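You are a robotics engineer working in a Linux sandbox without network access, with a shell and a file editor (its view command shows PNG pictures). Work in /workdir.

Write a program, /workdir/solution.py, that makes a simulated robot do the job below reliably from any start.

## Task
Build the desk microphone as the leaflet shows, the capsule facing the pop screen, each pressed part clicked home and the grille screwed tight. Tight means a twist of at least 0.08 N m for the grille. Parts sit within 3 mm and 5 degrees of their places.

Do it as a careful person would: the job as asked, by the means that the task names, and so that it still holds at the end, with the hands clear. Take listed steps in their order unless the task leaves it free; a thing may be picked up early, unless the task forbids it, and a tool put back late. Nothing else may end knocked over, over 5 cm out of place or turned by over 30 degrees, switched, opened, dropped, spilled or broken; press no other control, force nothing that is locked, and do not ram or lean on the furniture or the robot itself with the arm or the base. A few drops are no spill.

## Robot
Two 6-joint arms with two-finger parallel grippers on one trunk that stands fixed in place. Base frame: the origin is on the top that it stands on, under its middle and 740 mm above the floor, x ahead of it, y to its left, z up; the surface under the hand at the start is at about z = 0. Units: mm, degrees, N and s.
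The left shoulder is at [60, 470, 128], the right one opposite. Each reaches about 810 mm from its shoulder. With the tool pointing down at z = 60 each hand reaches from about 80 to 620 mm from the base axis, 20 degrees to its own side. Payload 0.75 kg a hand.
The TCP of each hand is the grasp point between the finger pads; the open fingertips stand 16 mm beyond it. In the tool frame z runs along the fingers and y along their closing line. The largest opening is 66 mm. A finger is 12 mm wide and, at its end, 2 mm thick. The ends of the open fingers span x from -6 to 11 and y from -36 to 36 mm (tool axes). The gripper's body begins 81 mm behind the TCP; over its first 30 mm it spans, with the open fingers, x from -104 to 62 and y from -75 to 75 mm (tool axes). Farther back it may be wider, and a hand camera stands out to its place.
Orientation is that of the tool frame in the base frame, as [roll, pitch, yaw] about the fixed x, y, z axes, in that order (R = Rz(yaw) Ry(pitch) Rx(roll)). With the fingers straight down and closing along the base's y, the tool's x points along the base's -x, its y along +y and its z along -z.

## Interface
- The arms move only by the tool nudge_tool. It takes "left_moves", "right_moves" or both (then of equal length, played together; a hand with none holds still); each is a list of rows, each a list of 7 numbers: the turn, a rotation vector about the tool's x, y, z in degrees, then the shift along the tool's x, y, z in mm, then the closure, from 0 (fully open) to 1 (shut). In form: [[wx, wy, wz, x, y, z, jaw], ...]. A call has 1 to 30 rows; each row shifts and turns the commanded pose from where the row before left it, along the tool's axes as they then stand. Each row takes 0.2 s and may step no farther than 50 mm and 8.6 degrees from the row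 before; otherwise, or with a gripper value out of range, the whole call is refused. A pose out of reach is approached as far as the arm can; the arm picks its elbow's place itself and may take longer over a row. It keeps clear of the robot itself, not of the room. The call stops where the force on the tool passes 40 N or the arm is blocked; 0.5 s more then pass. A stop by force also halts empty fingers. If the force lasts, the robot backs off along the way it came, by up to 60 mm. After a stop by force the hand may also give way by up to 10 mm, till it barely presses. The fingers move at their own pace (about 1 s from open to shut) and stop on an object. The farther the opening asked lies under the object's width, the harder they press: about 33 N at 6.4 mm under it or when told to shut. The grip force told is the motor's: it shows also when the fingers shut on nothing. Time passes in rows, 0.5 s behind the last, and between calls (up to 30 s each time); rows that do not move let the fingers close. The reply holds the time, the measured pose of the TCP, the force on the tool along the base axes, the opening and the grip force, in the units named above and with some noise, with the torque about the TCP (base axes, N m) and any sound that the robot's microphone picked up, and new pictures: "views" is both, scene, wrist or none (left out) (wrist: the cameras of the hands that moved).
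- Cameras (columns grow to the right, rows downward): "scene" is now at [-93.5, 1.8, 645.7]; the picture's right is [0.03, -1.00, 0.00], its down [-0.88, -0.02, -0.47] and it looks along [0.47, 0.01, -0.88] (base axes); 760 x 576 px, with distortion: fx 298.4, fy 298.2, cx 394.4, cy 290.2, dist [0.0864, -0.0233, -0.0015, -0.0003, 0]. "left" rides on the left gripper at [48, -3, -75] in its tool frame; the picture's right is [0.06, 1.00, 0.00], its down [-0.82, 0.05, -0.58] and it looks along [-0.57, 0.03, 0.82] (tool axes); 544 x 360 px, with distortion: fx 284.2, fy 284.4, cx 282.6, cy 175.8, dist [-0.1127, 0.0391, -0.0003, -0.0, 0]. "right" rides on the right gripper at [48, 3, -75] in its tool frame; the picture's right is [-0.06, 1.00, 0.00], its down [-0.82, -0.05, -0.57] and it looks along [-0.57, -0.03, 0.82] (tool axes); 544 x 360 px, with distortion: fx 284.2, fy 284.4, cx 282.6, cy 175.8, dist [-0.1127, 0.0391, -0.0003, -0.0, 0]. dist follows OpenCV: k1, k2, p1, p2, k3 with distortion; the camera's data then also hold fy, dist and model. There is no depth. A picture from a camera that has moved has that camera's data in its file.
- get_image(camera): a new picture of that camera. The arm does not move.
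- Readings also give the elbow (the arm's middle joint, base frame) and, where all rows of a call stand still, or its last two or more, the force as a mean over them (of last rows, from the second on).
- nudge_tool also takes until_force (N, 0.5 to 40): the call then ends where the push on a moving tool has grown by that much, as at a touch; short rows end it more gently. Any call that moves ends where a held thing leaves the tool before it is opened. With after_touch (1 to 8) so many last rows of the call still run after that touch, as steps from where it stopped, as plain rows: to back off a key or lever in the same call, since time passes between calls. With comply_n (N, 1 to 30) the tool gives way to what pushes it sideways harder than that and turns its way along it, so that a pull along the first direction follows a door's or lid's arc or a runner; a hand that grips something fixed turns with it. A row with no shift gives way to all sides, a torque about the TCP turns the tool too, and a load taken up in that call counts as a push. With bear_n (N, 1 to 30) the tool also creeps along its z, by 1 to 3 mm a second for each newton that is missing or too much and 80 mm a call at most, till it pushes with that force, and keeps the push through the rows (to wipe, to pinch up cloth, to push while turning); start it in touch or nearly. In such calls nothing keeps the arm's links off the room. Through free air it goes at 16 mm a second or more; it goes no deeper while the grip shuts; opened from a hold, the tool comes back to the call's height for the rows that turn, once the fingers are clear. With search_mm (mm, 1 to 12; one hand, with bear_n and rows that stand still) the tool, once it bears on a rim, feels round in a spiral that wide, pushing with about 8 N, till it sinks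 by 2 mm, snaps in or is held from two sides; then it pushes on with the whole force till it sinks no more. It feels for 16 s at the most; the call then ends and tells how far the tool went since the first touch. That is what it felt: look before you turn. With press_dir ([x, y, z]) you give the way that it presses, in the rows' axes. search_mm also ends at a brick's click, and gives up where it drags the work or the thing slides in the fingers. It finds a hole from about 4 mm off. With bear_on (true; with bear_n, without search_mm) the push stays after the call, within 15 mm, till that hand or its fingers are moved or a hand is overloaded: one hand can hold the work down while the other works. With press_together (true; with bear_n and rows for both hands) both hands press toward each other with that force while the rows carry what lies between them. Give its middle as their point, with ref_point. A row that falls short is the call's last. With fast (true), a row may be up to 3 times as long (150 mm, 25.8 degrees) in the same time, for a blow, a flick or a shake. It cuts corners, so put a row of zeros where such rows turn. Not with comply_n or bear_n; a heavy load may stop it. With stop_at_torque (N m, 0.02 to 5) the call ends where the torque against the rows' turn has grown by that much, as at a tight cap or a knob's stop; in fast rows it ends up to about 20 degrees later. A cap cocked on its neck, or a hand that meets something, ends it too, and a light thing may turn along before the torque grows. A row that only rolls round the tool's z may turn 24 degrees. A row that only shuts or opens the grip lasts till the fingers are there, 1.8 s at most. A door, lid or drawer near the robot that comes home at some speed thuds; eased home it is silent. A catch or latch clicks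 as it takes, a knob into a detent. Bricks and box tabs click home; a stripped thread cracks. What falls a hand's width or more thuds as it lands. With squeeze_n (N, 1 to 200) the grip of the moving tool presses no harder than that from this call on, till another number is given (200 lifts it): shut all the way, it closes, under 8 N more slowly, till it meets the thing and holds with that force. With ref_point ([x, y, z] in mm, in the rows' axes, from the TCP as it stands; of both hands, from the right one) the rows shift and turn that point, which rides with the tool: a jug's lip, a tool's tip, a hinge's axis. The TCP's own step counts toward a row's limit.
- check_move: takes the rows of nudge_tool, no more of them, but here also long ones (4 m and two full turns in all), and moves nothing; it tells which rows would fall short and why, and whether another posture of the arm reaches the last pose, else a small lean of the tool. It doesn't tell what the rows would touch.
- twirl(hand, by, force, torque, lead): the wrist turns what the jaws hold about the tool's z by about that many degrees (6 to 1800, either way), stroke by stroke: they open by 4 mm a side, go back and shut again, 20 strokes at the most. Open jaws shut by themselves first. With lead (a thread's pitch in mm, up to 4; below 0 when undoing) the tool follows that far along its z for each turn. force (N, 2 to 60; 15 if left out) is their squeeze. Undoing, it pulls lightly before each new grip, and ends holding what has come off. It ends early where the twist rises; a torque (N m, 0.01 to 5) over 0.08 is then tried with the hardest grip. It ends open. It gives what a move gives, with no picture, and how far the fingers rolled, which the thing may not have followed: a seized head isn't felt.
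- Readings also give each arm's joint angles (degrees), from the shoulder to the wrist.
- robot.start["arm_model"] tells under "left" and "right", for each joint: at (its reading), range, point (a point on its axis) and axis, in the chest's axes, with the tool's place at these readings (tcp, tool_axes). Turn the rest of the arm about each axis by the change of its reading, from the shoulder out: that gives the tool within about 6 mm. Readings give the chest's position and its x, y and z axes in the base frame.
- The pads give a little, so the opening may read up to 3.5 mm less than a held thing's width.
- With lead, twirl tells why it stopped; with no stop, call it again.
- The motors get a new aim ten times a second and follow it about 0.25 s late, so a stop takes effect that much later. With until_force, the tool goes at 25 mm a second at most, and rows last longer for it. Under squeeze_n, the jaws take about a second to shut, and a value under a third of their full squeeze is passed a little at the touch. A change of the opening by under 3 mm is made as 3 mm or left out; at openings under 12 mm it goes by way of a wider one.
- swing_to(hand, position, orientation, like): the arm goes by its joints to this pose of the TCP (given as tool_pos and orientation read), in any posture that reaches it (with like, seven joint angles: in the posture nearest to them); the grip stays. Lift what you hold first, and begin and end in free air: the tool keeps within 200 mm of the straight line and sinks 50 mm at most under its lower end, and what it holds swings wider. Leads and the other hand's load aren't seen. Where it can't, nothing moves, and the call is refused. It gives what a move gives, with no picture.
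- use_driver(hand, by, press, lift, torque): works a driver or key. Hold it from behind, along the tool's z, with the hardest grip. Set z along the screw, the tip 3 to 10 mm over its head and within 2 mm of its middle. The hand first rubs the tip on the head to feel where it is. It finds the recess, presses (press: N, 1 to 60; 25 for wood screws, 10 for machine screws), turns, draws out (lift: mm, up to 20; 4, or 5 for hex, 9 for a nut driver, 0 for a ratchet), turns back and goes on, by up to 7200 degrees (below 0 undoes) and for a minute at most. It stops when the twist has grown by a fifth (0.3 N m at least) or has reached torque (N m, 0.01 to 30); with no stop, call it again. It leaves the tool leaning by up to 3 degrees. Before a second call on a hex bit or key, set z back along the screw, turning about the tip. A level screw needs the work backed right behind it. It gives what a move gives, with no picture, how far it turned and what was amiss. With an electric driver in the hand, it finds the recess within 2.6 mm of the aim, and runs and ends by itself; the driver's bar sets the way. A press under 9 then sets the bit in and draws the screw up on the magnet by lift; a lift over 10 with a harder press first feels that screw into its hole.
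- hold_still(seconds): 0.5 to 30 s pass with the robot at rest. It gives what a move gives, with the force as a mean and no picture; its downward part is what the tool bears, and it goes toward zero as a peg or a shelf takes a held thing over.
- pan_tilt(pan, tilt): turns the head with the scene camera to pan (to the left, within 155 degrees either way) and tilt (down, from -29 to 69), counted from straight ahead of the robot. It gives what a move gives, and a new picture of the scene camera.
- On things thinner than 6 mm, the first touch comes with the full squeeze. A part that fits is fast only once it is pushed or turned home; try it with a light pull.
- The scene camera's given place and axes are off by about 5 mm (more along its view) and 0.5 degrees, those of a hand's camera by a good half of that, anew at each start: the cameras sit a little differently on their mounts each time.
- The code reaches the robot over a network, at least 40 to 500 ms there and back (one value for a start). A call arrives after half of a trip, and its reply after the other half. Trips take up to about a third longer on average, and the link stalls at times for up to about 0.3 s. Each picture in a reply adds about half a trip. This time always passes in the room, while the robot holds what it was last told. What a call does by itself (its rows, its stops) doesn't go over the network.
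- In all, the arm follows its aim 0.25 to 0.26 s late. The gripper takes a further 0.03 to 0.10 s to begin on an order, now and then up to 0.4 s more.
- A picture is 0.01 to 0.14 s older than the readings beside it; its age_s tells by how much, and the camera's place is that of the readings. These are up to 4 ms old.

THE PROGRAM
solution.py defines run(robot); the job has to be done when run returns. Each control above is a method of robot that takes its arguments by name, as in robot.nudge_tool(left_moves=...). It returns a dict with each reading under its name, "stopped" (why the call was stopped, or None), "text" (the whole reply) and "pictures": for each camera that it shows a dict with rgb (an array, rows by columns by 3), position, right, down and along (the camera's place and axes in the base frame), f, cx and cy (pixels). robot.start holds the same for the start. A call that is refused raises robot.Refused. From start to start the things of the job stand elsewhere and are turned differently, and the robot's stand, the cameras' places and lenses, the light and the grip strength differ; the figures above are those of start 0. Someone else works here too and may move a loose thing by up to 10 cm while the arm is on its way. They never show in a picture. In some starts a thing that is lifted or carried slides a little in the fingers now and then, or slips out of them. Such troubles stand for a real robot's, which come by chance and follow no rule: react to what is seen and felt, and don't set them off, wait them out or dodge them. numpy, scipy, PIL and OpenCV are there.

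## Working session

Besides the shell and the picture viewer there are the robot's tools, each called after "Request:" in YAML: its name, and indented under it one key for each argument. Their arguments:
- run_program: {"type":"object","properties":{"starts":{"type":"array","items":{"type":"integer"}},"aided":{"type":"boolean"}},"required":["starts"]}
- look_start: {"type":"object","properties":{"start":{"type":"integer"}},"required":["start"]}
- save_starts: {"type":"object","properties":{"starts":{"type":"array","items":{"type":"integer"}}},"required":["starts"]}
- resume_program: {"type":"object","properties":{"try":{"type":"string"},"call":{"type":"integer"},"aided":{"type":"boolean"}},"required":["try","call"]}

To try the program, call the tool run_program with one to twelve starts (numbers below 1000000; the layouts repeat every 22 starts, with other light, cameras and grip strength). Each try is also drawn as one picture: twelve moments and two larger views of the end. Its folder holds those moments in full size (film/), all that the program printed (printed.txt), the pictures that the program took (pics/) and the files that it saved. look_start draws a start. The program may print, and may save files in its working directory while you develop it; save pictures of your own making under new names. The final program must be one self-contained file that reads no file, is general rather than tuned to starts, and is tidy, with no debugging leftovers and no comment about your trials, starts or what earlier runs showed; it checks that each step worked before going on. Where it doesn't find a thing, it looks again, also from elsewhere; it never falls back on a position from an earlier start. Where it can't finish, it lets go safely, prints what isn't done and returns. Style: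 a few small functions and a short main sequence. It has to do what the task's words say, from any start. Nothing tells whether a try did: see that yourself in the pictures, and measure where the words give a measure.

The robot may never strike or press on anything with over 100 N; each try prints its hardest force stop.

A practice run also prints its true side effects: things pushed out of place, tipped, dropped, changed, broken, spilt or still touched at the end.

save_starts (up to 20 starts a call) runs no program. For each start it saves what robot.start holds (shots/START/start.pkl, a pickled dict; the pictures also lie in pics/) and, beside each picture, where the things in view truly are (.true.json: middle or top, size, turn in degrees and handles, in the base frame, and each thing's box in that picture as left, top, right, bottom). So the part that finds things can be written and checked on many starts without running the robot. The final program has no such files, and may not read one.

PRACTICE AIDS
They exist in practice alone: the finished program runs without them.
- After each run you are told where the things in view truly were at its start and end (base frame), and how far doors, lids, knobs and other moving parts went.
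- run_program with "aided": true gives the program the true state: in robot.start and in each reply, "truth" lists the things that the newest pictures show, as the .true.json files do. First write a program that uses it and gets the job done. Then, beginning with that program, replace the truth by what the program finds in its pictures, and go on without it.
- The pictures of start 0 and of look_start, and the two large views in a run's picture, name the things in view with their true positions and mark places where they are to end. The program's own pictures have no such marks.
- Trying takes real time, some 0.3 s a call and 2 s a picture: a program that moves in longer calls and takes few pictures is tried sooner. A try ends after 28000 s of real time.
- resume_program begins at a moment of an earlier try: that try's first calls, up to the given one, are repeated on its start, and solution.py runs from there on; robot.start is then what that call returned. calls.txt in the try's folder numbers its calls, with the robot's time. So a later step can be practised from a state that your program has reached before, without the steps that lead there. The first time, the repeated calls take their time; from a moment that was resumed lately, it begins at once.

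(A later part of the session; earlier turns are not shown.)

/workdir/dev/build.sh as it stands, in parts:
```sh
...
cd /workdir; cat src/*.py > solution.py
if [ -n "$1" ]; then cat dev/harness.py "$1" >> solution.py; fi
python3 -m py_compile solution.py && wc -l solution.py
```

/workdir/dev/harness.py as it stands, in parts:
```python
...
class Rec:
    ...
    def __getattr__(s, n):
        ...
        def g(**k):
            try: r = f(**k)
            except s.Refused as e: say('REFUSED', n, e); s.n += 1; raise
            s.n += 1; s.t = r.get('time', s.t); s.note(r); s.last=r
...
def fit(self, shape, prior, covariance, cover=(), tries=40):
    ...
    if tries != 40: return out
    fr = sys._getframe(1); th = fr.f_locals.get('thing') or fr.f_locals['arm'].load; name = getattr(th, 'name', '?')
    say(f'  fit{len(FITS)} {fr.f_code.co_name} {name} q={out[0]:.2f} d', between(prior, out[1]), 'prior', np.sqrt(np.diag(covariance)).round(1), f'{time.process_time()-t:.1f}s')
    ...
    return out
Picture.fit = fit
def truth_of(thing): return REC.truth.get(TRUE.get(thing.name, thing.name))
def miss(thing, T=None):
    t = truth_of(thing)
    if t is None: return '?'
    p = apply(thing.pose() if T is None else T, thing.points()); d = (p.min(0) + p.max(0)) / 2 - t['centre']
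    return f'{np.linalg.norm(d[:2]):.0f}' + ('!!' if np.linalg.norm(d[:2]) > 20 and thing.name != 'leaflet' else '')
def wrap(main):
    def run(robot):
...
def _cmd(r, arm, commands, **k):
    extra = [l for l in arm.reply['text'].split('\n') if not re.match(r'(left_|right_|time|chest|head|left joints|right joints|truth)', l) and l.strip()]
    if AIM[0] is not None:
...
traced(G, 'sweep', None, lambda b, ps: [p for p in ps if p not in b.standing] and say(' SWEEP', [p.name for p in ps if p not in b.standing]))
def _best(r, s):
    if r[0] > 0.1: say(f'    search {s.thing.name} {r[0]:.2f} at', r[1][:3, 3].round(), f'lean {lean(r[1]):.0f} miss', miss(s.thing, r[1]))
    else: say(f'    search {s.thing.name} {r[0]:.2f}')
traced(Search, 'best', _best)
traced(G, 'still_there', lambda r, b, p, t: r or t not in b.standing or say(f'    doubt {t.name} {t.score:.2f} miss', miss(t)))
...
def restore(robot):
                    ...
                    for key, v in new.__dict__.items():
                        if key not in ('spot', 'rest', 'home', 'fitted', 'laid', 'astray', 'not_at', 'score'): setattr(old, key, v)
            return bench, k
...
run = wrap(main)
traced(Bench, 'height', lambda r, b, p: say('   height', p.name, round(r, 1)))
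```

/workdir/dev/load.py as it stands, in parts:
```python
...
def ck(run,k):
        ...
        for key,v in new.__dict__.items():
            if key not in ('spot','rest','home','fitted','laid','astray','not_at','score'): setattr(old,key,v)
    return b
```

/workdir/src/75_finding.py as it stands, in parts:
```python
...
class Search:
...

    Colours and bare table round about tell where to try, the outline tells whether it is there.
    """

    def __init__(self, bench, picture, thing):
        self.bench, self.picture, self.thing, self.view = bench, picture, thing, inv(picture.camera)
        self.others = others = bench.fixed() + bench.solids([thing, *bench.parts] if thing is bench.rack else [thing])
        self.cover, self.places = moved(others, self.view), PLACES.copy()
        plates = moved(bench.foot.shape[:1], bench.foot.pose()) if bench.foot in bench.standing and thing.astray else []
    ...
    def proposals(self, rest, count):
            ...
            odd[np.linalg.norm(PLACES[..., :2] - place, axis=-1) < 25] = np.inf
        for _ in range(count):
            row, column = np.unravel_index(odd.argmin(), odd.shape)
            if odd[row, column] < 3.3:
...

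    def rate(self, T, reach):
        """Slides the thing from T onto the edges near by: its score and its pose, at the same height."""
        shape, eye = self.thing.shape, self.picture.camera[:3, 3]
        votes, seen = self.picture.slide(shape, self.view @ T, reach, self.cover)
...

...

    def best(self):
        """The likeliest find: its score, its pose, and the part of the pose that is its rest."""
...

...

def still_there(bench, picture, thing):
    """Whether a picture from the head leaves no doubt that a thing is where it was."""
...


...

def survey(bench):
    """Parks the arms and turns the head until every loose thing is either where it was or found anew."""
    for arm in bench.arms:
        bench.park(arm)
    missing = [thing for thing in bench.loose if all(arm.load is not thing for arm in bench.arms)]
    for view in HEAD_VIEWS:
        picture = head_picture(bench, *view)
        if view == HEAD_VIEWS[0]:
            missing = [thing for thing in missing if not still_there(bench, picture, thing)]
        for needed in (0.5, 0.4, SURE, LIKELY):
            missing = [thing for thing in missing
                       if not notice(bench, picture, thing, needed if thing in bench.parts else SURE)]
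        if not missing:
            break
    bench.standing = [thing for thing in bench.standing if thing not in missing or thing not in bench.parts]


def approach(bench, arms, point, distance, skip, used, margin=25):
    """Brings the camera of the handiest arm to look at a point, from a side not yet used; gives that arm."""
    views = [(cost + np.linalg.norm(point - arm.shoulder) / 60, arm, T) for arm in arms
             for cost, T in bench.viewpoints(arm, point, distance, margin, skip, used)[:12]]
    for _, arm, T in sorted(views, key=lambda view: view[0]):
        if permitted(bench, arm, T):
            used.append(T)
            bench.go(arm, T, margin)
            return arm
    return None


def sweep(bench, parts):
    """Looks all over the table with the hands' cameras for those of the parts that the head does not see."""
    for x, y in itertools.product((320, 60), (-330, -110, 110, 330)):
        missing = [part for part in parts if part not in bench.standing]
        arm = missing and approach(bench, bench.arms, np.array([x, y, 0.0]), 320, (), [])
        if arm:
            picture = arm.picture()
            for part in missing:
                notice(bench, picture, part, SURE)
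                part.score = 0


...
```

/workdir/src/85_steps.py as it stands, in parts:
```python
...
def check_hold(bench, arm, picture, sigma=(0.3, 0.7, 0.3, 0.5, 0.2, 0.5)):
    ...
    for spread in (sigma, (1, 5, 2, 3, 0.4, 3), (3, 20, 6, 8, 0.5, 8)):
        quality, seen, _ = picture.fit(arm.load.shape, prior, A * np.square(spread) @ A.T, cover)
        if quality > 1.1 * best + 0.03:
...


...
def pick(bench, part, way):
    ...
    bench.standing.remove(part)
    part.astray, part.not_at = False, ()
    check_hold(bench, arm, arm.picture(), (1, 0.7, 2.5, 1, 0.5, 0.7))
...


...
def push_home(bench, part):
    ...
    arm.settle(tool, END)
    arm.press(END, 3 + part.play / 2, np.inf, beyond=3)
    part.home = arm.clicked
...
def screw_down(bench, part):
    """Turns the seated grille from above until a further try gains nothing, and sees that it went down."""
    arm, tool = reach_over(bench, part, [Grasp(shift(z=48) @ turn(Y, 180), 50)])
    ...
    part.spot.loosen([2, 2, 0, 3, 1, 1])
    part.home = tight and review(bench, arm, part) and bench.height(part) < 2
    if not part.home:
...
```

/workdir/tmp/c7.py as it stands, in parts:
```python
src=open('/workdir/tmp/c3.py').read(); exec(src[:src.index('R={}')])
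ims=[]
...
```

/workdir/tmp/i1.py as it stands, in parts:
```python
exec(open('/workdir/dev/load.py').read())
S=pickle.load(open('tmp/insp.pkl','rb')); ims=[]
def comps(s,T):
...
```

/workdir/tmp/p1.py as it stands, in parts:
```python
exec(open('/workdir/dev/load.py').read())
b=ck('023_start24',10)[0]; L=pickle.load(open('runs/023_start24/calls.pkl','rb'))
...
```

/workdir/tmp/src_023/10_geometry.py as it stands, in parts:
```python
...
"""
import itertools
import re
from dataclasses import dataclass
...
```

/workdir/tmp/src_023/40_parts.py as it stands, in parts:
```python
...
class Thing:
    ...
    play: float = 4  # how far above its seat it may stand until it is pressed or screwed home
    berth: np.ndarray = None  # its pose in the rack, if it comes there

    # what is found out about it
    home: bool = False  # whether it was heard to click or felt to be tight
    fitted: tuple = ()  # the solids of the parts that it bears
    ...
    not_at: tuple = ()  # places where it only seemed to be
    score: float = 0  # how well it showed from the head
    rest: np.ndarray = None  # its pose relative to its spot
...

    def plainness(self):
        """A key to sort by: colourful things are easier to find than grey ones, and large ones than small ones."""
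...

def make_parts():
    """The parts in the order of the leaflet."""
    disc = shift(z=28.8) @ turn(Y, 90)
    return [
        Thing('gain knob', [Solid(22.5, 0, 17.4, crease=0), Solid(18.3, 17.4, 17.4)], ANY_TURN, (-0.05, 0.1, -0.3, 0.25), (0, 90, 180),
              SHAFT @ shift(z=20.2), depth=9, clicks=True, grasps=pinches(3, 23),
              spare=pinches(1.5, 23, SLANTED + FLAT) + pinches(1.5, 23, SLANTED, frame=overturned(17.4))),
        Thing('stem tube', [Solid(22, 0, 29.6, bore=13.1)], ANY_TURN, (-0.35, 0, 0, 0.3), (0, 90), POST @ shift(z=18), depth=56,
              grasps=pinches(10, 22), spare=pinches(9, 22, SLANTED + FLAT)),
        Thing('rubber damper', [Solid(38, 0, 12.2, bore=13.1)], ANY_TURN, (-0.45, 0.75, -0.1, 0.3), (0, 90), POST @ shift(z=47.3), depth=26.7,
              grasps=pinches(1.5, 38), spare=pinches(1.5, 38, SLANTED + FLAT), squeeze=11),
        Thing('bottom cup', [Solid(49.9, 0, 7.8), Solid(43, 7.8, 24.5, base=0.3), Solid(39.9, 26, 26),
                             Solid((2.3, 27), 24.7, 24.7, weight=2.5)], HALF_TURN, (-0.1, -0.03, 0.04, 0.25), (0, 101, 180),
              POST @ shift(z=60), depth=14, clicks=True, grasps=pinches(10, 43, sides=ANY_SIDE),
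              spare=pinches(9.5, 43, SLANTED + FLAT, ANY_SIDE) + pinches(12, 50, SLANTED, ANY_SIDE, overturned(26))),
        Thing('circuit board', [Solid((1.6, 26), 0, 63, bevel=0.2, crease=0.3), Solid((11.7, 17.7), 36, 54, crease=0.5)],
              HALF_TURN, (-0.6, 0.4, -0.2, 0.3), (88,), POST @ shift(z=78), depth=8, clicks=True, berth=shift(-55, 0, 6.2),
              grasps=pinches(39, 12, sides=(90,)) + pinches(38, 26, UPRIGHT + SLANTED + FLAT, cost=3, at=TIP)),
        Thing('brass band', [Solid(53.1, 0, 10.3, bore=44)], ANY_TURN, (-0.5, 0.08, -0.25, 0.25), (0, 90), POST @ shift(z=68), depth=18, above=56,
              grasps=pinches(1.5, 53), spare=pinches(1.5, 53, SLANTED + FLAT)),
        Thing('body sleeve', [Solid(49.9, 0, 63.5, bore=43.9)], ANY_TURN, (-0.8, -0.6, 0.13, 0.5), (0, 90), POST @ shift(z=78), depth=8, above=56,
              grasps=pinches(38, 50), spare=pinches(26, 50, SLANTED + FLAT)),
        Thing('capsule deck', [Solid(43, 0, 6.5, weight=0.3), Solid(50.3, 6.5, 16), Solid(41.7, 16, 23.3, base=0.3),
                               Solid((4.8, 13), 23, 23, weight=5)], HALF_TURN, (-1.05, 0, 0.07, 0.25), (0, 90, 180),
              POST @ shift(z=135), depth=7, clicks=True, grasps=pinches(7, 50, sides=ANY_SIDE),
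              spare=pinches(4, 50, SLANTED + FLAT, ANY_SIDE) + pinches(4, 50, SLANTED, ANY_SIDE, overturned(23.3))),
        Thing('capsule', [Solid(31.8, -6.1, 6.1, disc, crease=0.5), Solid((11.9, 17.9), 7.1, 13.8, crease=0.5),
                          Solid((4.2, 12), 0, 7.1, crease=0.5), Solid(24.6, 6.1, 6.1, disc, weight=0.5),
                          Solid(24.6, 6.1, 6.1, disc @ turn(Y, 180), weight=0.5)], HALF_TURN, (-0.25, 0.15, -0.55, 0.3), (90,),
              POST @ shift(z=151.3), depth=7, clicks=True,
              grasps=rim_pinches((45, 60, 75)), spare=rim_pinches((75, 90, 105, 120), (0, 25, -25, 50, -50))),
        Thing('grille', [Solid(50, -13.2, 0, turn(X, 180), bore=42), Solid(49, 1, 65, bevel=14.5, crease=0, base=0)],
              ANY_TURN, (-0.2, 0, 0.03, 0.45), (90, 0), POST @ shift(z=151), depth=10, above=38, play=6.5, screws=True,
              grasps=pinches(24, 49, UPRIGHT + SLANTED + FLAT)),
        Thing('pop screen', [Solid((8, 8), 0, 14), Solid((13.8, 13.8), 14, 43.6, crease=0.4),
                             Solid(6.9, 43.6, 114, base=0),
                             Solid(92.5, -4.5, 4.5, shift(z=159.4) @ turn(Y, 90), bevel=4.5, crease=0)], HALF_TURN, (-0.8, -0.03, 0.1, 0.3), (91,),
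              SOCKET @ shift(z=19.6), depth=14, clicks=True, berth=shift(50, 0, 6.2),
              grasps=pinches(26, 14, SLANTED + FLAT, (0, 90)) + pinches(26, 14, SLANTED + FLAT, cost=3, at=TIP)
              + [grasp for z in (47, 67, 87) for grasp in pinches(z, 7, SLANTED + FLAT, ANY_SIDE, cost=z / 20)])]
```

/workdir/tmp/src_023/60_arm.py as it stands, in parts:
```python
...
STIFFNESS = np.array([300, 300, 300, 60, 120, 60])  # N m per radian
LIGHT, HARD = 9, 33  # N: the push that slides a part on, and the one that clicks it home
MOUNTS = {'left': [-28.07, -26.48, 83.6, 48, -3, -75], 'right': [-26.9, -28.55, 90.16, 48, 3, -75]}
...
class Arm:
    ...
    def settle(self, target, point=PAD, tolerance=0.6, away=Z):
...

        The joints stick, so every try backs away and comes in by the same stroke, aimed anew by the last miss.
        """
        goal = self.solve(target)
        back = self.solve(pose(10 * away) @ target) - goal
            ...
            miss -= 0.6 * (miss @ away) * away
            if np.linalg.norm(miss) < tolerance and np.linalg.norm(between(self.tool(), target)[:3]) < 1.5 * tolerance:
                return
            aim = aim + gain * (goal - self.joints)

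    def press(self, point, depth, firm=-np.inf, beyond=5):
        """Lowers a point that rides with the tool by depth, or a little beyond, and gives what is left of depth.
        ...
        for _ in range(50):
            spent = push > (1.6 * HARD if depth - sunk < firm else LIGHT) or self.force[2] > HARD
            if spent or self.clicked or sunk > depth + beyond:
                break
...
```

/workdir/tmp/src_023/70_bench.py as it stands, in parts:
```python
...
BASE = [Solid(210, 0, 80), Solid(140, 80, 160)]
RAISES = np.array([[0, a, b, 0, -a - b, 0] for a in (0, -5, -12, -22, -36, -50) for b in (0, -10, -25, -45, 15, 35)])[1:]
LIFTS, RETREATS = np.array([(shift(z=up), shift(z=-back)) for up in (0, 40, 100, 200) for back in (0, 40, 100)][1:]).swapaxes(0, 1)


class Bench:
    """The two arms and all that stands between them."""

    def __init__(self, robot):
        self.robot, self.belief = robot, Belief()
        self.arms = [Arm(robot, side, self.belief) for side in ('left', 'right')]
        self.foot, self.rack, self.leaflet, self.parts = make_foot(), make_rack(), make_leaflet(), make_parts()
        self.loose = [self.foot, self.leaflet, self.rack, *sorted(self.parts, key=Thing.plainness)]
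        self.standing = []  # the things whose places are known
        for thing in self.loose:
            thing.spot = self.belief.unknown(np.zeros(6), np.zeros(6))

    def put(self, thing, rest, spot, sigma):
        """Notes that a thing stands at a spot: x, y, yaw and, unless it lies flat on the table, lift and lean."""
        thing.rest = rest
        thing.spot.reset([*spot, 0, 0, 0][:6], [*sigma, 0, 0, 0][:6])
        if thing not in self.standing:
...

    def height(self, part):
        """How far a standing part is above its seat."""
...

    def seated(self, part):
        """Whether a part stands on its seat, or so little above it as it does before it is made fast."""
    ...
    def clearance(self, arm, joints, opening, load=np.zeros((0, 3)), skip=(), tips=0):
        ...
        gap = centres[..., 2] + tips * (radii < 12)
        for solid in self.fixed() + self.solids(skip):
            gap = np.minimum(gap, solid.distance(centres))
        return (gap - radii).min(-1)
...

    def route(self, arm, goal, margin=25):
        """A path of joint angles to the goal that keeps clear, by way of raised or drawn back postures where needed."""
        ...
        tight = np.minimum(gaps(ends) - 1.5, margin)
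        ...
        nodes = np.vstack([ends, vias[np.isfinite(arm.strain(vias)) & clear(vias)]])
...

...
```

```bash
cd /workdir; cat > tmp/e1.py <<'E'
import re
def sub(path, old, new, count=1):
    s=open(path).read(); assert old in s,(path,old); open(path,'w').write(s.replace(old,new,count))
E
cat > tmp/e2.py <<'E'
exec(open('/workdir/tmp/e1.py').read())
P='src/40_parts.py'
sub(P,"""    berth: np.ndarray = None  # its pose in the rack, if it comes there
""","""    berth: np.ndarray = None  # its pose in the rack, if it comes there
    slot: tuple = ()  # the height and the length of the slot in its top
    grain: list = ()  # lines that its reflections run along
""")
sub(P,"""    score: float = 0  # how well""","""    views: tuple = ()  # the tool poses from which it was looked at
    score: float = 0  # how well""")
sub(P,"""    def plainness(self):""","""    def middle(self):
        return apply(self.pose(), self.points()).mean(0)

    def fit(self, picture, prior, covariance, cover, tries=40):
        \"\"\"As Picture.fit, with the turn taken from the slot where there is one.\"\"\"
        quality, T, covariance = picture.fit(self.solids(), prior, covariance, cover, tries)
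        if self.slot:
            T = T @ turn(Z, picture.slot_turn(T @ shift(z=self.slot[0]), self.slot[1], cover))
        return quality, T, covariance

    def plainness(self):""")
s=open(P).read(); a=s.index('def make_parts():')
s=s[:a]+'''def make_parts():
    """The parts in the order of the leaflet."""
    disc, ring = shift(z=28.8) @ turn(Y, 90), shift(z=159.4) @ turn(Y, 90)
    return [
        Thing('gain knob', [Solid(22.5, 0, 17.4, crease=0), Solid(18.3, 17.4, 17.4)],
              ANY_TURN, (-0.05, 0.1, -0.3, 0.25), (0, 90, 180), SHAFT @ shift(z=20.2), depth=9, clicks=True,
              grasps=pinches(3, 23),
              spare=pinches(1.5, 23, SLANTED + FLAT) + pinches(1.5, 23, SLANTED, frame=overturned(17.4))),
        Thing('stem tube', [Solid(22, 0, 29.6, bore=13.1)],
              ANY_TURN, (-0.35, 0, 0, 0.3), (0, 90), POST @ shift(z=18), depth=56,
              grasps=pinches(10, 22), spare=pinches(9, 22, SLANTED + FLAT)),
        Thing('rubber damper', [Solid(38, 0, 12.2, bore=13.1)],
              ANY_TURN, (-0.45, 0.75, -0.1, 0.3), (0, 90), POST @ shift(z=47.3), depth=26.7, squeeze=11,
              grasps=pinches(1.5, 38), spare=pinches(1.5, 38, SLANTED + FLAT)),
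        Thing('bottom cup', [Solid(49.9, 0, 7.8), Solid(43, 7.8, 24.5, base=0.3), Solid(39.9, 26, 26),
                             Solid((2.3, 27), 24.7, 24.7, weight=2.5)],
              HALF_TURN, (-0.1, -0.03, 0.04, 0.25), (0, 101, 180), POST @ shift(z=60), depth=14, clicks=True,
              slot=(25.4, 27), grasps=pinches(10, 43, sides=ANY_SIDE),
              spare=pinches(9.5, 43, SLANTED + FLAT, ANY_SIDE) + pinches(12, 50, SLANTED, ANY_SIDE, overturned(26))),
        Thing('circuit board', [Solid((1.6, 26), 0, 62, bevel=0.2, crease=0.3),
                                Solid((11.7, 17.7), 35.7, 54, crease=0.5)],
              HALF_TURN, (-0.6, 0.4, -0.2, 0.3), (88,), POST @ shift(z=78), depth=8, clicks=True, play=3,
              berth=shift(-55, 0, 6.2),
              grasps=pinches(38, 26, UPRIGHT + SLANTED + FLAT, at=TIP) + pinches(39, 12, sides=(90,), cost=6)),
        Thing('brass band', [Solid(53.1, 0, 10.3, bore=44)],
              ANY_TURN, (-0.5, 0.08, -0.25, 0.25), (0, 90), POST @ shift(z=68), depth=18, above=56,
              grasps=pinches(1.5, 53), spare=pinches(1.5, 53, SLANTED + FLAT)),
        Thing('body sleeve', [Solid(49.9, 0, 63.5, bore=43.9)],
              ANY_TURN, (-0.8, -0.6, 0.13, 0.5), (0, 90), POST @ shift(z=78), depth=8, above=56,
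              grasps=pinches(38, 50), spare=pinches(26, 50, SLANTED + FLAT)),
        Thing('capsule deck', [Solid(43, 0, 6.5, weight=0.3), Solid(50.3, 6.5, 16), Solid(41.7, 16, 23.3, base=0.3),
                               Solid((4.8, 13), 23, 23, weight=5)],
              HALF_TURN, (-1.05, 0, 0.07, 0.25), (0, 90, 180), POST @ shift(z=135), depth=7, clicks=True,
              slot=(23, 15), grasps=pinches(7, 50, sides=ANY_SIDE),
              spare=pinches(4, 50, SLANTED + FLAT, ANY_SIDE) + pinches(4, 50, SLANTED, ANY_SIDE, overturned(23.3))),
        Thing('capsule', [Solid(31.8, -6.1, 6.1, disc, crease=0.5), Solid((11.9, 17.9), 7.1, 13.8, crease=0.5),
                          Solid((4.2, 12), 0, 7.1, crease=0.5), Solid(24.6, 6.1, 6.1, disc, weight=0.5),
                          Solid(24.6, 6.1, 6.1, disc @ turn(Y, 180), weight=0.5)],
              HALF_TURN, (-0.25, 0.15, -0.55, 0.3), (90,), POST @ shift(z=151.3), depth=7, clicks=True,
              grasps=rim_pinches((45, 60, 75)), spare=rim_pinches((75, 90, 105, 120), (0, 25, -25, 50, -50))),
        Thing('grille', [Solid(50, -13.2, 0, turn(X, 180), bore=42), Solid(49, 1, 65, bevel=14.5, crease=0, base=0)],
              ANY_TURN, (-0.2, 0, 0.03, 0.45), (90, 0), POST @ shift(z=151), depth=10, above=38, screws=True, play=6.5,
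              grain=[Wire(apply(turn(Z, ANY_TURN[::2]), [[24.5, 0, 18], [24.5, 0, 54]]))],
              grasps=pinches(24, 49, UPRIGHT + SLANTED + FLAT)),
        Thing('pop screen', [Solid((8, 8), 0, 14), Solid((13.8, 13.8), 14, 43.6, crease=0.4),
                             Solid(6.9, 43.6, 114, base=0), Solid(92.5, -4.5, 4.5, ring, bevel=4.5, crease=0)],
              HALF_TURN, (-0.8, -0.03, 0.1, 0.3), (91,), SOCKET @ shift(z=19.6), depth=14, clicks=True,
              berth=shift(50, 0, 6.2),
              grasps=pinches(26, 14, SLANTED + FLAT, (0, 90)) + pinches(26, 14, SLANTED + FLAT, cost=3, at=TIP)
              + [grasp for z in (47, 67, 87) for grasp in pinches(z, 7, SLANTED + FLAT, ANY_SIDE, cost=z / 20)])]


'''
open(P,'w').write(s)

P='src/75_finding.py'
sub(P,'''    Colours and bare table round about tell where to try, the outline tells whether it is there.
    """

    def __init__(self, bench, picture, thing):
        self.bench, self.picture, self.thing, self.view = bench, picture, thing, inv(picture.camera)
''','''    Colours and bare table round about tell where to try, the outline tells whether it is there.
    In a hand's picture it keeps to the surroundings of the aim, the point that was looked at.
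    """

    def __init__(self, bench, picture, thing, aim=None):
        self.bench, self.picture, self.thing, self.aim, self.view = bench, picture, thing, aim, inv(picture.camera)
''')
sub(P,'''        for _ in range(count):
            row, column''','''        if self.aim is not None:
            aside = np.linalg.norm((PLACES - self.aim)[..., :2], axis=-1)
            odd[aside > 180] = np.inf
            yield self.places[np.unravel_index(aside.argmin(), aside.shape)]
        for _ in range(count):
            row, column''')
sub(P,"shape, eye = self.thing.shape, self.picture.camera[:3, 3]","shape, eye = [*self.thing.shape, *self.thing.grain], self.picture.camera[:3, 3]")
s=open(P).read(); a=s.index('    def best(self):'); b=s.index('def still_there')
s=s[:a]+'''    def finds(self):
        """What was found, the likeliest first: scores, poses, and the parts of the poses that are the rests."""
        bench, thing, upright = self.bench, self.thing, []
        if thing.berth is not None and bench.rack in bench.standing:
            upright += [T for T in bench.rack.pose() @ turn(Z, HALF_TURN) @ thing.berth if self.has_room(T, 25)]
        if thing.astray:
            upright += [bench.foot.pose() @ thing.seat @ shift(z=z) for z in (1, thing.depth)]
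        finds = [(*self.judge(T, self.span(T, 15)), shift(z=T[2, 3])) for T in upright]
        for tip in thing.tips if thing.astray else thing.laid or thing.tips[:thing.berth is None]:
            finds += [(*self.judge(T), rest) for T, rest in self.on_table(tip) if self.has_room(T, 5)]
        if thing is bench.leaflet:
            finds = [(score, T, rest) for score, T, rest in finds if T[:3, 1] @ T[:3, 3] > 0]  # it faces the robot
        return sorted(finds, key=lambda find: -find[0] * (0.8 if lean(find[1]) > 150 else 1))

    def sharpen(self, T, rest):
        """In a close picture: the score and the pose of the best fit near T."""
        A = np.column_stack([between(rest, twist(v) @ rest) for v in np.eye(6)])
        covariance = A * np.square([0.3, 0.3, 5, 3, 3, 0.5]) @ A.T
        quality, seen, _ = self.thing.fit(self.picture, self.view @ T, covariance, self.cover, 6)
        T = self.picture.camera @ seen
        return np.sqrt(quality * self.judge(T, 1)[0]), T


def notice(bench, picture, thing, needed, aim=None):
    """Searches a picture for a thing and notes where it is; tells whether it was found."""
    for score, T, rest in Search(bench, picture, thing, aim).finds()[:1]:
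        if score > needed:
            bench.place(thing, T, rest, 6)
            thing.score = score if aim is None else 0
            return True
    return False


'''+s[b:]
open(P,'w').write(s)
sub('src/70_bench.py',"picture.fit(thing.solids(), prior, covariance, cover)","thing.fit(picture, prior, covariance, cover)")
sub('src/85_steps.py',"picture.fit(arm.load.shape, prior, A * np.square(spread) @ A.T, cover)","arm.load.fit(picture, prior, A * np.square(spread) @ A.T, cover)")
E
python3 tmp/e2.py; cat > tmp/i2.py <<'E'
exec(open('/workdir/dev/load.py').read())
import time
S=pickle.load(open('tmp/insp.pkl','rb')); R={}
def off(part,T,U): return min(np.linalg.norm(between(T@turn(Z,a),U)*[1,1,len(part.turns)<3,1,1,1]) for a in part.turns)
for smp in S:
    if smp['k'] not in eval(sys.argv[1]): continue
    b=ck(smp['run'],smp['k'])[0]; part=b.parts[smp['k']]
    for f in smp['fs'][:-1:2][:3 if '27' in smp['run'] else 1]:
        t0=time.process_time(); p=repic(f); s=Search(b,p,part,part.middle()); F=s.finds()[:6]
        G=[(*s.sharpen(T,rest),sc) for sc,T,rest in F]; U=smp['true'] if smp['true'] is not None else max(G,key=lambda g:g[0])[1]
        good=[g for g in G if off(part,g[1],U)<6]; bad=[g for g in G if off(part,g[1],U)>=6]
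        R.setdefault(part.name,[]).append(f"{max([g[0] for g in good],default=0):.2f}"+('/%.2f(%.0f)'%max((g[0],off(part,g[1],U)) for g in bad) if bad else '')+'?'*(smp['true'] is None))
for k,v in R.items(): print(k,*v)
print(time.process_time()-t0)
E
sed -i "s/'not_at','score'): setattr/'not_at','score','views'): setattr/" dev/load.py
python3 tmp/i2.py "range(11)"
```

```text
gain knob 0.69 0.73/0.09(119) 0.71/0.18(69) 0.00/0.73(89) 0.70 0.73 0.67 0.64 0.62 0.70 0.56
stem tube 0.44 0.47 0.57 0.38 0.62 0.39 0.37 0.56 0.54 0.69 0.44
rubber damper 0.70 0.67 0.73 0.71 0.67 0.70/0.13(116) 0.82 0.65/0.12(170) 0.80/0.16(180) 0.74 0.74
bottom cup 0.55 0.57 0.47 0.59 0.52 0.59 0.53 0.45 0.58 0.56 0.63?
circuit board 0.38 0.56 0.54 0.60 0.46 0.40 0.52 0.61 0.39
brass band 0.63 0.72 0.80 0.75 0.73 0.72 0.66 0.79 0.74
body sleeve 0.71 0.66 0.63 0.74 0.71/0.12(46) 0.70 0.59 0.70 0.65
capsule deck 0.58 0.00/0.66(8) 0.60 0.58 0.00/0.62(14) 0.00/0.64(12) 0.51 0.74 0.59
capsule 0.58 0.61 0.53/0.44(14) 0.60 0.57 0.54/0.42(178) 0.50/0.37(13) 0.00/0.43(84)
grille 0.44/0.24(193) 0.54/0.37(187) 0.48/0.32(187) 0.41/0.23(186) 0.37/0.33(188) 0.33/0.19(17) 0.31/0.20(14) 0.34/0.20(16) 0.33? 0.36/0.27(13)
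pop screen 0.66/0.13(101) 0.72/0.15(119) 0.73/0.03(99) 0.69/0.06(90)
3.818510859000014
```

```bash
cd /workdir; cat > tmp/e3.py <<'E'
exec(open('/workdir/tmp/e1.py').read())
P='src/75_finding.py'
s=open(P).read(); a=s.index('def survey(bench):')
s=s[:a]+'''def survey(bench):
    """Parks the arms and turns the head until every loose thing is either where it was or found anew."""
    for arm in bench.arms:
        bench.park(arm)
    picture = functools.cache(lambda view: head_picture(bench, *view))
    parts = [thing for thing in bench.loose if thing in bench.parts and all(arm.load is not thing for arm in bench.arms)]
    for group in ([bench.foot, bench.leaflet, bench.rack], parts):
        missing = [thing for thing in group if not still_there(bench, picture(HEAD_VIEWS[0]), thing)]
        for view, needed in itertools.product(HEAD_VIEWS, (0.5, 0.4, SURE, LIKELY)):
            missing = [thing for thing in missing if not notice(
                bench, picture(view), thing, max(needed, SURE * (thing in (bench.foot, bench.rack))))]
    bench.standing = [thing for thing in bench.standing if thing not in missing]


def approach(bench, arms, point, distance, thing=None, margin=25):
    """Brings the camera of the handiest arm to look at a point, at a thing from a new side; gives that arm."""
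    views = [(cost + np.linalg.norm(point - arm.shoulder) / 60, arm, T) for arm in arms
             for cost, T in bench.viewpoints(arm, point, distance, thing, margin)[:12]]
    for _, arm, T in sorted(views, key=lambda view: view[0]):
        if permitted(bench, arm, T):
            if thing:
                thing.views += (T,)
            bench.go(arm, T, margin)
            return arm
    return None


def sweep(bench, parts):
    """Looks all over the table with the hands' cameras for those of the parts that the head does not see."""
    for aim in np.array(list(itertools.product((320, 60), (-330, -110, 110, 330), [0.0]))):
        missing = [part for part in parts if part not in bench.standing]
        arm = missing and approach(bench, bench.arms, aim, 320)
        if arm:
            picture = arm.picture()
            for part in missing:
                notice(bench, picture, part, SURE, aim)


def inspect(bench, part):
    """Looks closely at a part, from further sides while in doubt; tells whether it is there, or near by."""
    aim, searches, guesses = part.middle(), [], []
    for needed in (0.42, 0.25, LIKELY):
        arm = approach(bench, bench.arms, aim, 170 + np.ptp(part.points()) / 2, part)
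        if arm is None:
            break
        search = Search(bench, arm.picture(), part, aim)
        searches.append(search)
        guesses += [(search.sharpen(T, rest)[1], rest) for _, T, rest in search.finds()[:6]]
        scores = [np.mean([each.sharpen(*guess)[0] for each in searches]) for guess in guesses]
        if max(scores, default=0) > needed:
            bench.place(part, *guesses[np.argmax(scores)], 3)
            if bench.look(arm, part, search.picture):
                return True
    return False


def locate(bench, part):
    """Makes sure of where everything is, and of the foot and the part exactly."""
    survey(bench)
    if bench.foot.spot.sigma[0] > 4:
        arm = approach(bench, bench.arms, bench.foot.middle(), 260, bench.foot)
        if not (arm and bench.look(arm, bench.foot)):
            raise Trouble('the foot is not where it seemed to be')
    if bench.holder() or bench.seated(part):
        return
    sweep(bench, [part])
    if part not in bench.standing:
        part.astray, part.not_at = True, ()
        raise Trouble(f'the {part.name} is nowhere to be seen')
    seemed = part.middle()[:2]
    if not inspect(bench, part):
        part.not_at += (seemed,)
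        bench.standing.remove(part)
        raise Trouble(f'the {part.name} is not where it seemed to be')


'''
open(P,'w').write(s)
sub('src/10_geometry.py',"import itertools\n","import functools\nimport itertools\n")
P='src/70_bench.py'
sub(P,"def viewpoints(self, arm, point, distance, margin, skip, used):","def viewpoints(self, arm, point, distance, thing, margin):")
sub(P,"for T in used:","for T in thing.views if thing else ():")
sub(P,"""self.fixed() + self.solids(skip):
            cost""","""self.fixed() + self.solids([thing]):
            cost""")
sub(P,"""        thing.rest = rest
""","""        thing.rest = rest
""")
sub(P,"""        for solid in self.fixed() + self.solids(skip):
            gap""","""        wall = moved(WALL, self.leaflet.pose()) if self.leaflet in self.standing else []
        for solid in self.fixed() + wall + self.solids(skip):
            gap""")
sub(P,"RAISES =","WALL = [Solid((3000, 300), 0, 900, shift(y=270))]  # what may stand behind the leaflet\nRAISES =")
s=open(P).read(); a=s.index('RAISES ='); b=s.index('class Bench')
s=s[:a]+'''RAISES = np.array([[0, a, b, 0, -a - b, 0] for a in (0, -5, -12, -22, -36, -50) for b in (0, -10, -25, -45, 15, 35)])
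LIFTS = np.array([shift(z=up) for up in (0, 40, 100, 200)])
RETREATS = np.array([shift(z=-back) for back in (0, 40, 100)])
STEPS = np.array(list(itertools.product(*[(-2, 0, 2)] * 3, *[(-4, 0, 4)] * 2, [0])))


def ways_out(arm, joints, gaps, climbs):
    """Postures near the given one: raised, drawn back, and in so many small steps toward wider gaps."""
    tools = LIFTS[:, None] @ arm.tool(joints) @ RETREATS
    postures = [*joints + RAISES[1:], *arm.solve(tools.reshape(-1, 4, 4)[1:])]
    for _ in range(climbs):
        options = joints + STEPS
        joints = options[(gaps(options) - 3 * arm.strain(options).clip(0, 99)).argmax()]
        postures.append(joints)
    return postures


'''+s[b:]
s=s.replace("def route(self, arm, goal, margin=25):","def route(self, arm, goal, margin=25, climbs=0):")
s=s.replace("vias = np.vstack([PARKED, *(ends[:, None] + RAISES), *arm.solve(LIFTS @ arm.tool(ends)[:, None] @ RETREATS)])","vias = np.vstack([PARKED, *(ways_out(arm, end, gaps, climbs) for end in ends)])")
s=s.replace("""        if margin > 8:
            return self.route(arm, goal, margin / 2)""","""        if margin > 8:
            return self.route(arm, goal, margin / 2 if climbs else margin, 20)""")
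open(P,'w').write(s)
P='src/90_main.py'
sub(P,'''    used, seen = [], 0
    while seen < 3:
        middle, distance = bench.foot.pose()[:3, 3] + 20 * Z, 240 if seen else 300
        if len(used) > 7 or not approach(bench, [arm], middle, distance, [bench.foot], used, 45):
            raise Trouble(f'the {arm.side} hand does not see the foot')
        if bench.look(arm, bench.foot, needed=0.36):
''','''    foot, seen = bench.foot, 0
    while seen < 3:
        if len(foot.views) > 7 or not approach(bench, [arm], foot.middle(), 240 if seen else 300, foot, 45):
            raise Trouble(f'the {arm.side} hand does not see the foot')
        if bench.look(arm, foot, needed=0.36):
''')
sub(P,'''            survey(bench)


def get_ready''','''            survey(bench)
    foot.views = ()


def get_ready''')
sub('src/85_steps.py',"part.astray, part.not_at = False, ()","part.astray, part.not_at, part.views = False, (), ()")
P='src/60_arm.py'
sub(P,"LIGHT, HARD = 9, 33","LIGHT, HARD = 12, 31")
sub(P,"""            spent = push > (1.6 * HARD if depth - sunk < firm else LIGHT) or self.force[2] > HARD
""","""            limit = HARD if depth - sunk < firm else LIGHT
            spent = push > 1.6 * limit or self.force[2] > (limit if push > 4 else HARD)
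""")
sub(P,"firm=-np.inf, beyond=5","firm=-np.inf, beyond=3.5")
P='src/85_steps.py'
sub(P,"    arm.press(END, 3 + part.play / 2, np.inf, beyond=3)","    arm.press(END, 3 + part.play / 2, np.inf)")
sub(P,"until a further try gains nothing, and sees that it went down","until a further try at the full twist gains nothing")
sub(P,"review(bench, arm, part) and bench.height(part) < 2","review(bench, arm, part) and bench.seated(part)")
P='src/70_bench.py'
s=open(P).read(); a=s.index('    def height(self, part):'); b=s.index('    def seated(')
open(P,'w').write(s[:a]+s[b:])
E
python3 tmp/e3.py; python3 tmp/p1.py | tail -1; grep -n "middle()" src/*; python3 -c "
exec(open('/workdir/dev/load.py').read()); print(make_foot().points().mean(0))"; python3 dev/brief.py 023_start27 6 60
```

```text
gap [25.77] [331.96] other [ -2.38 -14.61  90.65   1.96 103.83  -2.11]
src/75_finding.py:216:    aim, searches, guesses = part.middle(), [], []
src/75_finding.py:236:        arm = approach(bench, bench.arms, bench.foot.middle(), 260, bench.foot)
src/75_finding.py:245:    seemed = part.middle()[:2]
src/90_main.py:7:        if len(foot.views) > 7 or not approach(bench, [arm], foot.middle(), 240 if seen else 300, foot, 45):
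[ -4.   -14.77  29.86]
[329 511] ==== 6 body sleeve
[329 511] LOCATE body sleeve
[332 519] INSPECT body sleeve
fit121 look sleeve 0.67 0.0 0.0 0.0 0.0 -0.0 -0.0
[338 525] plan 0.8 left w50 tip None tilt 15 15 [ 53. 11. 111. -1. 45. -4.] [81. 25. 74. 0. 68. -8.] to [138. -52. 134.]
[338 525] PICK body sleeve
fit122 look sleeve 0.69 0.0 0.0 0.0 -0.0 -0.3 0.5
[346 539] grip 0 -> 48.6 33.0
fit123 chec sleeve 0.70 0.0 0.2 0.1 -0.1 0.0 0.5 /0.70 /0.71
[348 543] FIT_ON body sleeve
[350 546] STOPPED stopped in row 7 (left hand): the held thing left the tool; the commanded pose is now the measured one
[350 546] PRINT Trying again: the body sleeve slipped out of the fingers.
[352 548] LOCATE body sleeve
[355 554] INSPECT body sleeve
fit126 look sleeve 0.73 0.0 0.0 -0.0 -0.1 0.0 0.0
[363 560] plan 10.9 left w50 tip 0 tilt 52 45 [ 69. -1. 157. -87. 52. 111.] [ 60. 27. 102. 19. 94. 25.] to [147. 176. 40.]
[363 560] PICK body sleeve
fit127 look sleeve 0.69 0.2 -0.2 -0.1 0.4 -1.1 0.3
[372 591] STOPPED stopped in row 8 (left hand): the force on the tool passed its limit at 40 N (the readings are from after the stop); the commanded pose is now the measured one
[372 591] PRINT Trying again: the left arm was stopped.
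[372 591] LOCATE body sleeve
[374 597] stops so far: 1, the hardest at 40 N
[375 598] INSPECT body sleeve
[378 601] stops so far: 1, the hardest at 40 N
fit128 look sleeve 0.60 0.0 -0.0 -0.0 -0.1 0.0 0.0
[381 602] plan 8.4 left w50 tip 0 tilt 45 45 [ 28. 28. 102. 3. 97. 7.] [ 59. 34. 88. 50. 29. -70.] to [300. -76. 44.]
[381 602] PICK body sleeve
[383 615] stops so far: 1, the hardest at 40 N
fit129 look sleeve 0.43 0.2 0.0 0.0 -0.1 -0.0 0.4
[385 618] stops so far: 1, the hardest at 40 N
[387 621] stops so far: 1, the hardest at 40 N
[388 623] grip 0 -> 49.0 33.2
fit130 chec sleeve 0.66 0.3 0.4 -0.2 -1.0 0.1 -0.1 /0.68 /0.68
[390 626] stops so far: 1, the hardest at 40 N
[390 626] SET_DOWN body sleeve
[392 635] stops so far: 1, the hardest at 40 N
fit133 chec sleeve 0.70 -0.0 -0.0 -0.0 -0.1 0.0 0.1 /0.71 /0.71
[395 642] press 4 settled [ 0.38 -0.39 -0.21][-0.1 0.4 -0.1]
      (0.2,0.4)1.5/1 (0.2,0.6)-0.0/2 (0.4,0.3)0.1/5 (0.7,-0.3)0.2/6 (0.9,-0.2)0.2/11
[401 647] stops so far: 1, the hardest at 40 N
[402 648] stops so far: 1, the hardest at 40 N
[403 649] stops so far: 1, the hardest at 40 N
[405 652] stops so far: 1, the hardest at 40 N
[406 653] LOCATE body sleeve
[408 659] stops so far: 1, the hardest at 40 N
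[409 660] INSPECT body sleeve
[412 665] stops so far: 1, the hardest at 40 N
fit136 look sleeve 0.57 0.0 0.0 -0.0 -0.0 -0.2 0.2
[415 666] plan 0.1 right w50 tip None tilt 0 0 [58. 26. 87. 0. 68. -3.] [79. 15. 88. 0. 78. 3.] to [139. -49. 132.]
[415 666] PICK body sleeve
[417 670] stops so far: 1, the hardest at 40 N
fit137 look sleeve 0.69 0.0 -0.1 0.0 0.0 0.4 0.6
[419 672] stops so far: 1, the hardest at 40 N
[422 678] stops so far: 1, the hardest at 40 N
[423 680] grip 0 -> 48.3 32.6
fit138 chec sleeve 0.71 -0.1 -0.2 0.0 0.2 0.1 0.4 /0.72 /0.72
[425 683] stops so far: 1, the hardest at 40 N
[425 683] FIT_ON body sleeve
[427 686] stops so far: 1, the hardest at 40 N
fit141 chec sleeve 0.75 -0.0 -0.0 -0.0 0.0 -0.0 0.0 /0.76 /0.76Traceback (most recent call last):
  File "/workdir/tmp/p1.py", line 8, in <module>
    vias=np.vstack([*(a.joints+RAISES),*a.solve(LIFTS@a.tool()@RETREATS)])
                                                ~~~~~~~~~~~~~~^~~~~~~~~
ValueError: operands could not be broadcast together with remapped shapes [original->remapped]: (4,4,4)->(4,newaxis,newaxis) (3,4,4)->(3,newaxis,newaxis)  and requested shape (4,4)
```

```bash
cd /workdir; sed -i '/^vias=/d;/vias/d' tmp/p1.py; time python3 tmp/p1.py | tail -1; awk -F'[][ ]' '$2>=363 && $2<=372' runs/023_start27/dev.txt | cut -c1-200; python3 - <<'E'
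exec(open('/workdir/dev/load.py').read())
L=pickle.load(open('runs/023_start27/calls.pkl','rb'))
for i in range(365,373):
    n,k,r=L[i]; print(i+1,n,r.get('left_joint angles'),r.get('left_tool_pos'),r.get('left_contact_force'), r['text'][:100] if n=='check_move' else '')
E
```

```text
36
[363 560]   plan 10.9 left w50 tip 0 tilt 52 45 [ 69.  -1. 157. -87.  52. 111.] [ 60.  27. 102.  19.  94.  25.] to [147. 176.  40.]
[363 560]  PICK body sleeve
[366 578]   fit127 look body sleeve q=0.69 d [ 0.21 -0.17 -0.08  0.44 -1.14  0.34] prior [0.6 0.2 0.3 0.7 1.3 0.9] 0.3s
[368 582]       settle off [-1.45 -1.7   1.33] rot [ 0.5 -0.4  0.2] F [-13.9   3.5  13.9] op 65.0
[369 584]       settle off [ 0.14 -1.22  1.24] rot [ 0.2 -0.2 -0.1] F [-16.6   4.2  17.4] op 64.6
[370 587]       settle off [-0.3  -1.69  1.13] rot [ 0.  -0.4 -0.1] F [-20.8   5.   22.4] op 64.6
[371 589]       settle off [-0.63 -1.83  1.04] rot [ 0.2 -0.3  0.2] F [-25.3   5.2  28.2] op 64.0
[372 591]    STOPPED stopped in row 8 (left hand): the force on the tool passed its limit at 40 N (the readings are from after the stop); the commanded pose is now the measured one
[372 591]       settle off [-0.28  0.72  1.23] rot [-0.   0.  -0.1] F [0.  0.4 2.9] op 65.3 stops so far: 1, the hardest at 40 N stopped in row 8 (left hand): the force on the tool passed its limit at
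[372 591] PRINT Trying again: the left arm was stopped.
[372 591]  LOCATE body sleeve
366 nudge_tool [80.9, -10.3, 0.0, 156.8, -72.0, 60.2, 102.7] [251.4, 317.6, 71.8] [-0.3, -0.2, 0.6] 
367 nudge_tool [73.8, -3.9, 0.0, 157.5, -81.0, 54.5, 107.7] [270.6, 321.7, 47.6] [-0.2, -1.2, 2.2] 
368 nudge_tool [69.1, -1.2, 0.0, 157.2, -87.7, 52.0, 111.1] [285.0, 321.3, 40.3] [-13.9, 3.5, 13.9] 
369 nudge_tool [68.7, -1.0, 0.0, 157.1, -87.7, 52.0, 111.2] [286.6, 321.8, 40.2] [-16.6, 4.2, 17.4] 
370 nudge_tool [69.1, -0.9, 0.0, 157.1, -87.7, 52.3, 111.6] [286.1, 321.2, 40.1] [-20.8, 5.0, 22.4] 
371 nudge_tool [69.1, -0.9, 0.0, 157.0, -87.5, 52.2, 111.2] [285.8, 321.1, 40.0] [-25.3, 5.2, 28.2] 
372 nudge_tool [68.7, -1.2, 0.0, 157.2, -87.3, 52.2, 110.9] [286.2, 323.7, 40.2] [0.0, 0.4, 2.9] 
373 check_move None None None every row is in reach
real	0m2.858s
user	0m2.935s
sys	0m0.128s
```

```bash
cd /workdir; cat > tmp/v1.py <<'E'
exec(open('/workdir/dev/load.py').read())
F=fits('023_start27')
grid([gam(repic(F[k]).rgb) for k in (126,127,128)],3)
print(F[127]['camera']@F[127]['out'][1], F[128]['camera']@F[128]['out'][1])
E
python3 tmp/v1.py
```

```text
[[ -0.    -0.35  -0.94 319.39]
 [  0.    -0.94   0.35 313.22]
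 [ -1.    -0.     0.    24.61]
 [  0.     0.     0.     1.  ]] [[  0.     0.35   0.94 260.36]
 [ -0.     0.94  -0.35 334.49]
 [ -1.    -0.     0.    25.23]
 [  0.     0.     0.     1.  ]]
```

View /workdir/tmp/a.png

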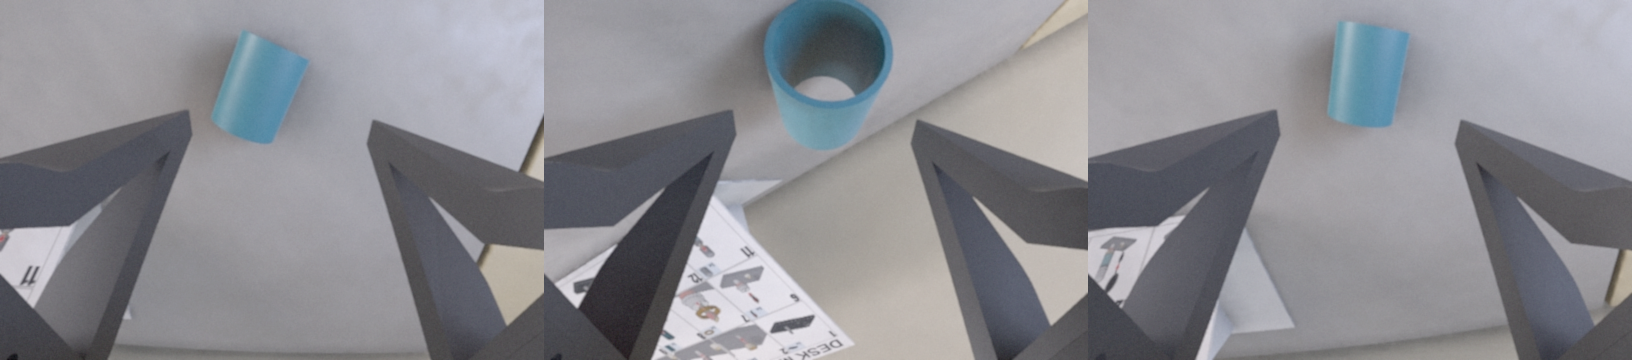

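```bash
cd /workdir; cat > tmp/e4.py <<'E'
exec(open('/workdir/tmp/e1.py').read())
P='src/60_arm.py'
sub(P,"""            if np.linalg.norm(miss) < tolerance and np.linalg.norm(between(self.tool(), target)[:3]) < 1.5 * tolerance:
                return
""","""            askew = np.linalg.norm(between(self.tool(), target)[:3])
            if max(np.linalg.norm(miss), askew / 1.5) < tolerance or np.linalg.norm(self.force) > LIGHT:
                return
""")
sub(P,"aimed anew by the last miss.\n","aimed anew by the last miss.\n        It ends where it touches something.\n")
P='dev/harness.py'
sub(P,"""def _best(r, s):
    if r[0] > 0.1""","""def _best(r, s):
    r = r[0] if r else (0,)
    if r[0] > 0.1""")
sub(P,"traced(Search, 'best', _best)","traced(Search, 'finds', _best)\ntraced(Bench, 'place', lambda r, b, t, T, rest, sg: sg == 3 and say('    placed', t.name, T[:3, 3].round(), f'lean {lean(T):.0f} miss', miss(t)))")
sub(P,"traced(Bench, 'height', lambda r, b, p: say('   height', p.name, round(r, 1)))\n","")
sub(P,"'not_at', 'score')","'not_at', 'score', 'views')")
sub(P,"            try: r = f(**k)\n","            if s.n > 1150: raise SystemError('too many calls')\n            try: r = f(**k)\n")
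sub(P,"fr = sys._getframe(1); th =","fr = sys._getframe(2); th =")
sub(P,"""re.match(r'(left_|right_|time|chest|head|left joints|right joints|truth)', l)""","""re.match(r'(left_|right_|time|chest|head|left joints|right joints|truth|stops so far)', l)""")
sub(P,"traced(Picture" if False else "Picture.fit = fit\n","Picture.fit = fit\ntraced_slot = Picture.slot_turn\ndef slot_turn(self, *a):\n    r = traced_slot(self, *a)\n    if sys._getframe(2).f_code.co_name != 'sharpen': say('      slot', r)\n    return r\nPicture.slot_turn = slot_turn\n")
E
python3 tmp/e4.py; cat > tmp/h1.py <<'E'
src=open('/workdir/tmp/c3.py').read(); exec(src[:src.index('R={}')])
R={}
for n in eval(sys.argv[1]):
    s,tr=shot(n); b=Bench(Mock(n)); p=masked(b,s); t0=time.process_time()
    head_picture=lambda b,*v: p
    HEAD_VIEWS=HEAD_VIEWS[:1]; b.park=lambda a:None
    survey(b); out=[]
    for th in b.loose:
        t=tr.get(TRUE.get(th.name,th.name))
        if not t: continue
        if th not in b.standing: out.append(th.name+' NONE'); continue
        q=apply(th.pose(),th.points()); err=np.linalg.norm(((q.min(0)+q.max(0))/2-t['centre'])[:2])
        if th.name=='grille': R.setdefault('g',[]).append((th.score,err))
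        if err>22+10*(th.name=='leaflet') or th.score<.25: out.append(f'{th.name} {th.score:.2f} err {err:.0f}')
    print(n,f'{time.process_time()-t0:.0f}s',*out,end=' | ',flush=True)
print('\n',np.percentile(R['g'],[0,10,50,90,100],axis=0).T)
E
(python3 tmp/h1.py "range(0,40,2)" > tmp/o1.txt 2>&1 &) ; python3 tmp/h1.py "range(1,40,2)"; sleep 8; cat tmp/o1.txt
```

```text
1 13s | 3 10s | 5 12s | 7 13s bottom cup 0.45 err 28 | 9 13s | 11 11s | 13 17s grille 0.27 err 32 | 15 11s | 17 14s bottom cup 0.35 err 24 | 19 12s | 21 13s | 23 10s pop screen NONE | 25 12s | 27 12s | 29 12s | 31 14s | 33 9s leaflet 0.58 err 40 | 35 15s grille 0.29 err 30 | 37 9s | 39 12s bottom cup 0.34 err 25 | 
 [[ 0.27  0.3   0.49  0.58  0.6 ]
 [ 1.92  3.91  7.98 18.1  31.89]]
0 13s | 2 13s grille 0.37 err 26 | 4 10s | 6 20s | 8 14s | 10 12s | 12 14s | 14 12s leaflet 0.45 err 32 circuit board 0.40 err 23 | 16 16s capsule deck NONE | 18 14s bottom cup 0.37 err 28 | 20 13s | 22 14s leaflet 0.40 err 35 | 24 13s grille 0.42 err 26 | 26 11s | 28 20s | 30 11s | 32 13s | 34 16s | 
```

```bash
cd /workdir; cat > tmp/h2.py <<'E'
exec(open('/workdir/dev/load.py').read())
b=Bench(Mock(28)); b.park=lambda a:None
def head_picture(b,*v):
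    print('view',v); return filepic(f'runs/023_start28/pics/{4+HEAD_VIEWS.index(v):03d}_scene')
survey(b)
for t in b.standing: print(t.name,round(t.score,2),t.middle().round(),round(heading(t.pose()[:,0])))
E
python3 tmp/h2.py; dev/build.sh dev/t5.py; python3 dev/mock.py 14 2>&1 | tail -5
```

```text
view (0, 69)
view (0, 45)
view (50, 65)
view (-50, 65)
foot 0.44 [153. 118.  30.] -165
rack 0.39 [-12. 244.  10.] 96
leaflet 0.21 [-143.  -26.   86.] 85
brass band 0.59 [ 203. -112.    5.] -10
circuit board 0.52 [ -7. 189.  44.] 96
rubber damper 0.55 [ 207. -273.    6.] 10
capsule 0.55 [257. 410.   6.] 20
gain knob 0.61 [279. 288.  13.] 10
pop screen 0.4 [-19. 292. 100.] 96
body sleeve 0.32 [ -43. -118.   32.] -10
capsule deck 0.37 [ -9. 106.  13.] 100
grille 0.39 [174. 326.  25.] 180
bottom cup 0.37 [ 326. -147.   16.] 170
stem tube 0.37 [125. -22.  15.] 5
1825 solution.py
[61] Stopped: the left hand does not see the foot. Not fitted: gain knob, stem tube, rubber damper, bottom cup, circuit board, brass band, body sleeve, capsule deck, capsule, grille, pop screen
calls 61 time 98.20000000000003 cpu 25
```

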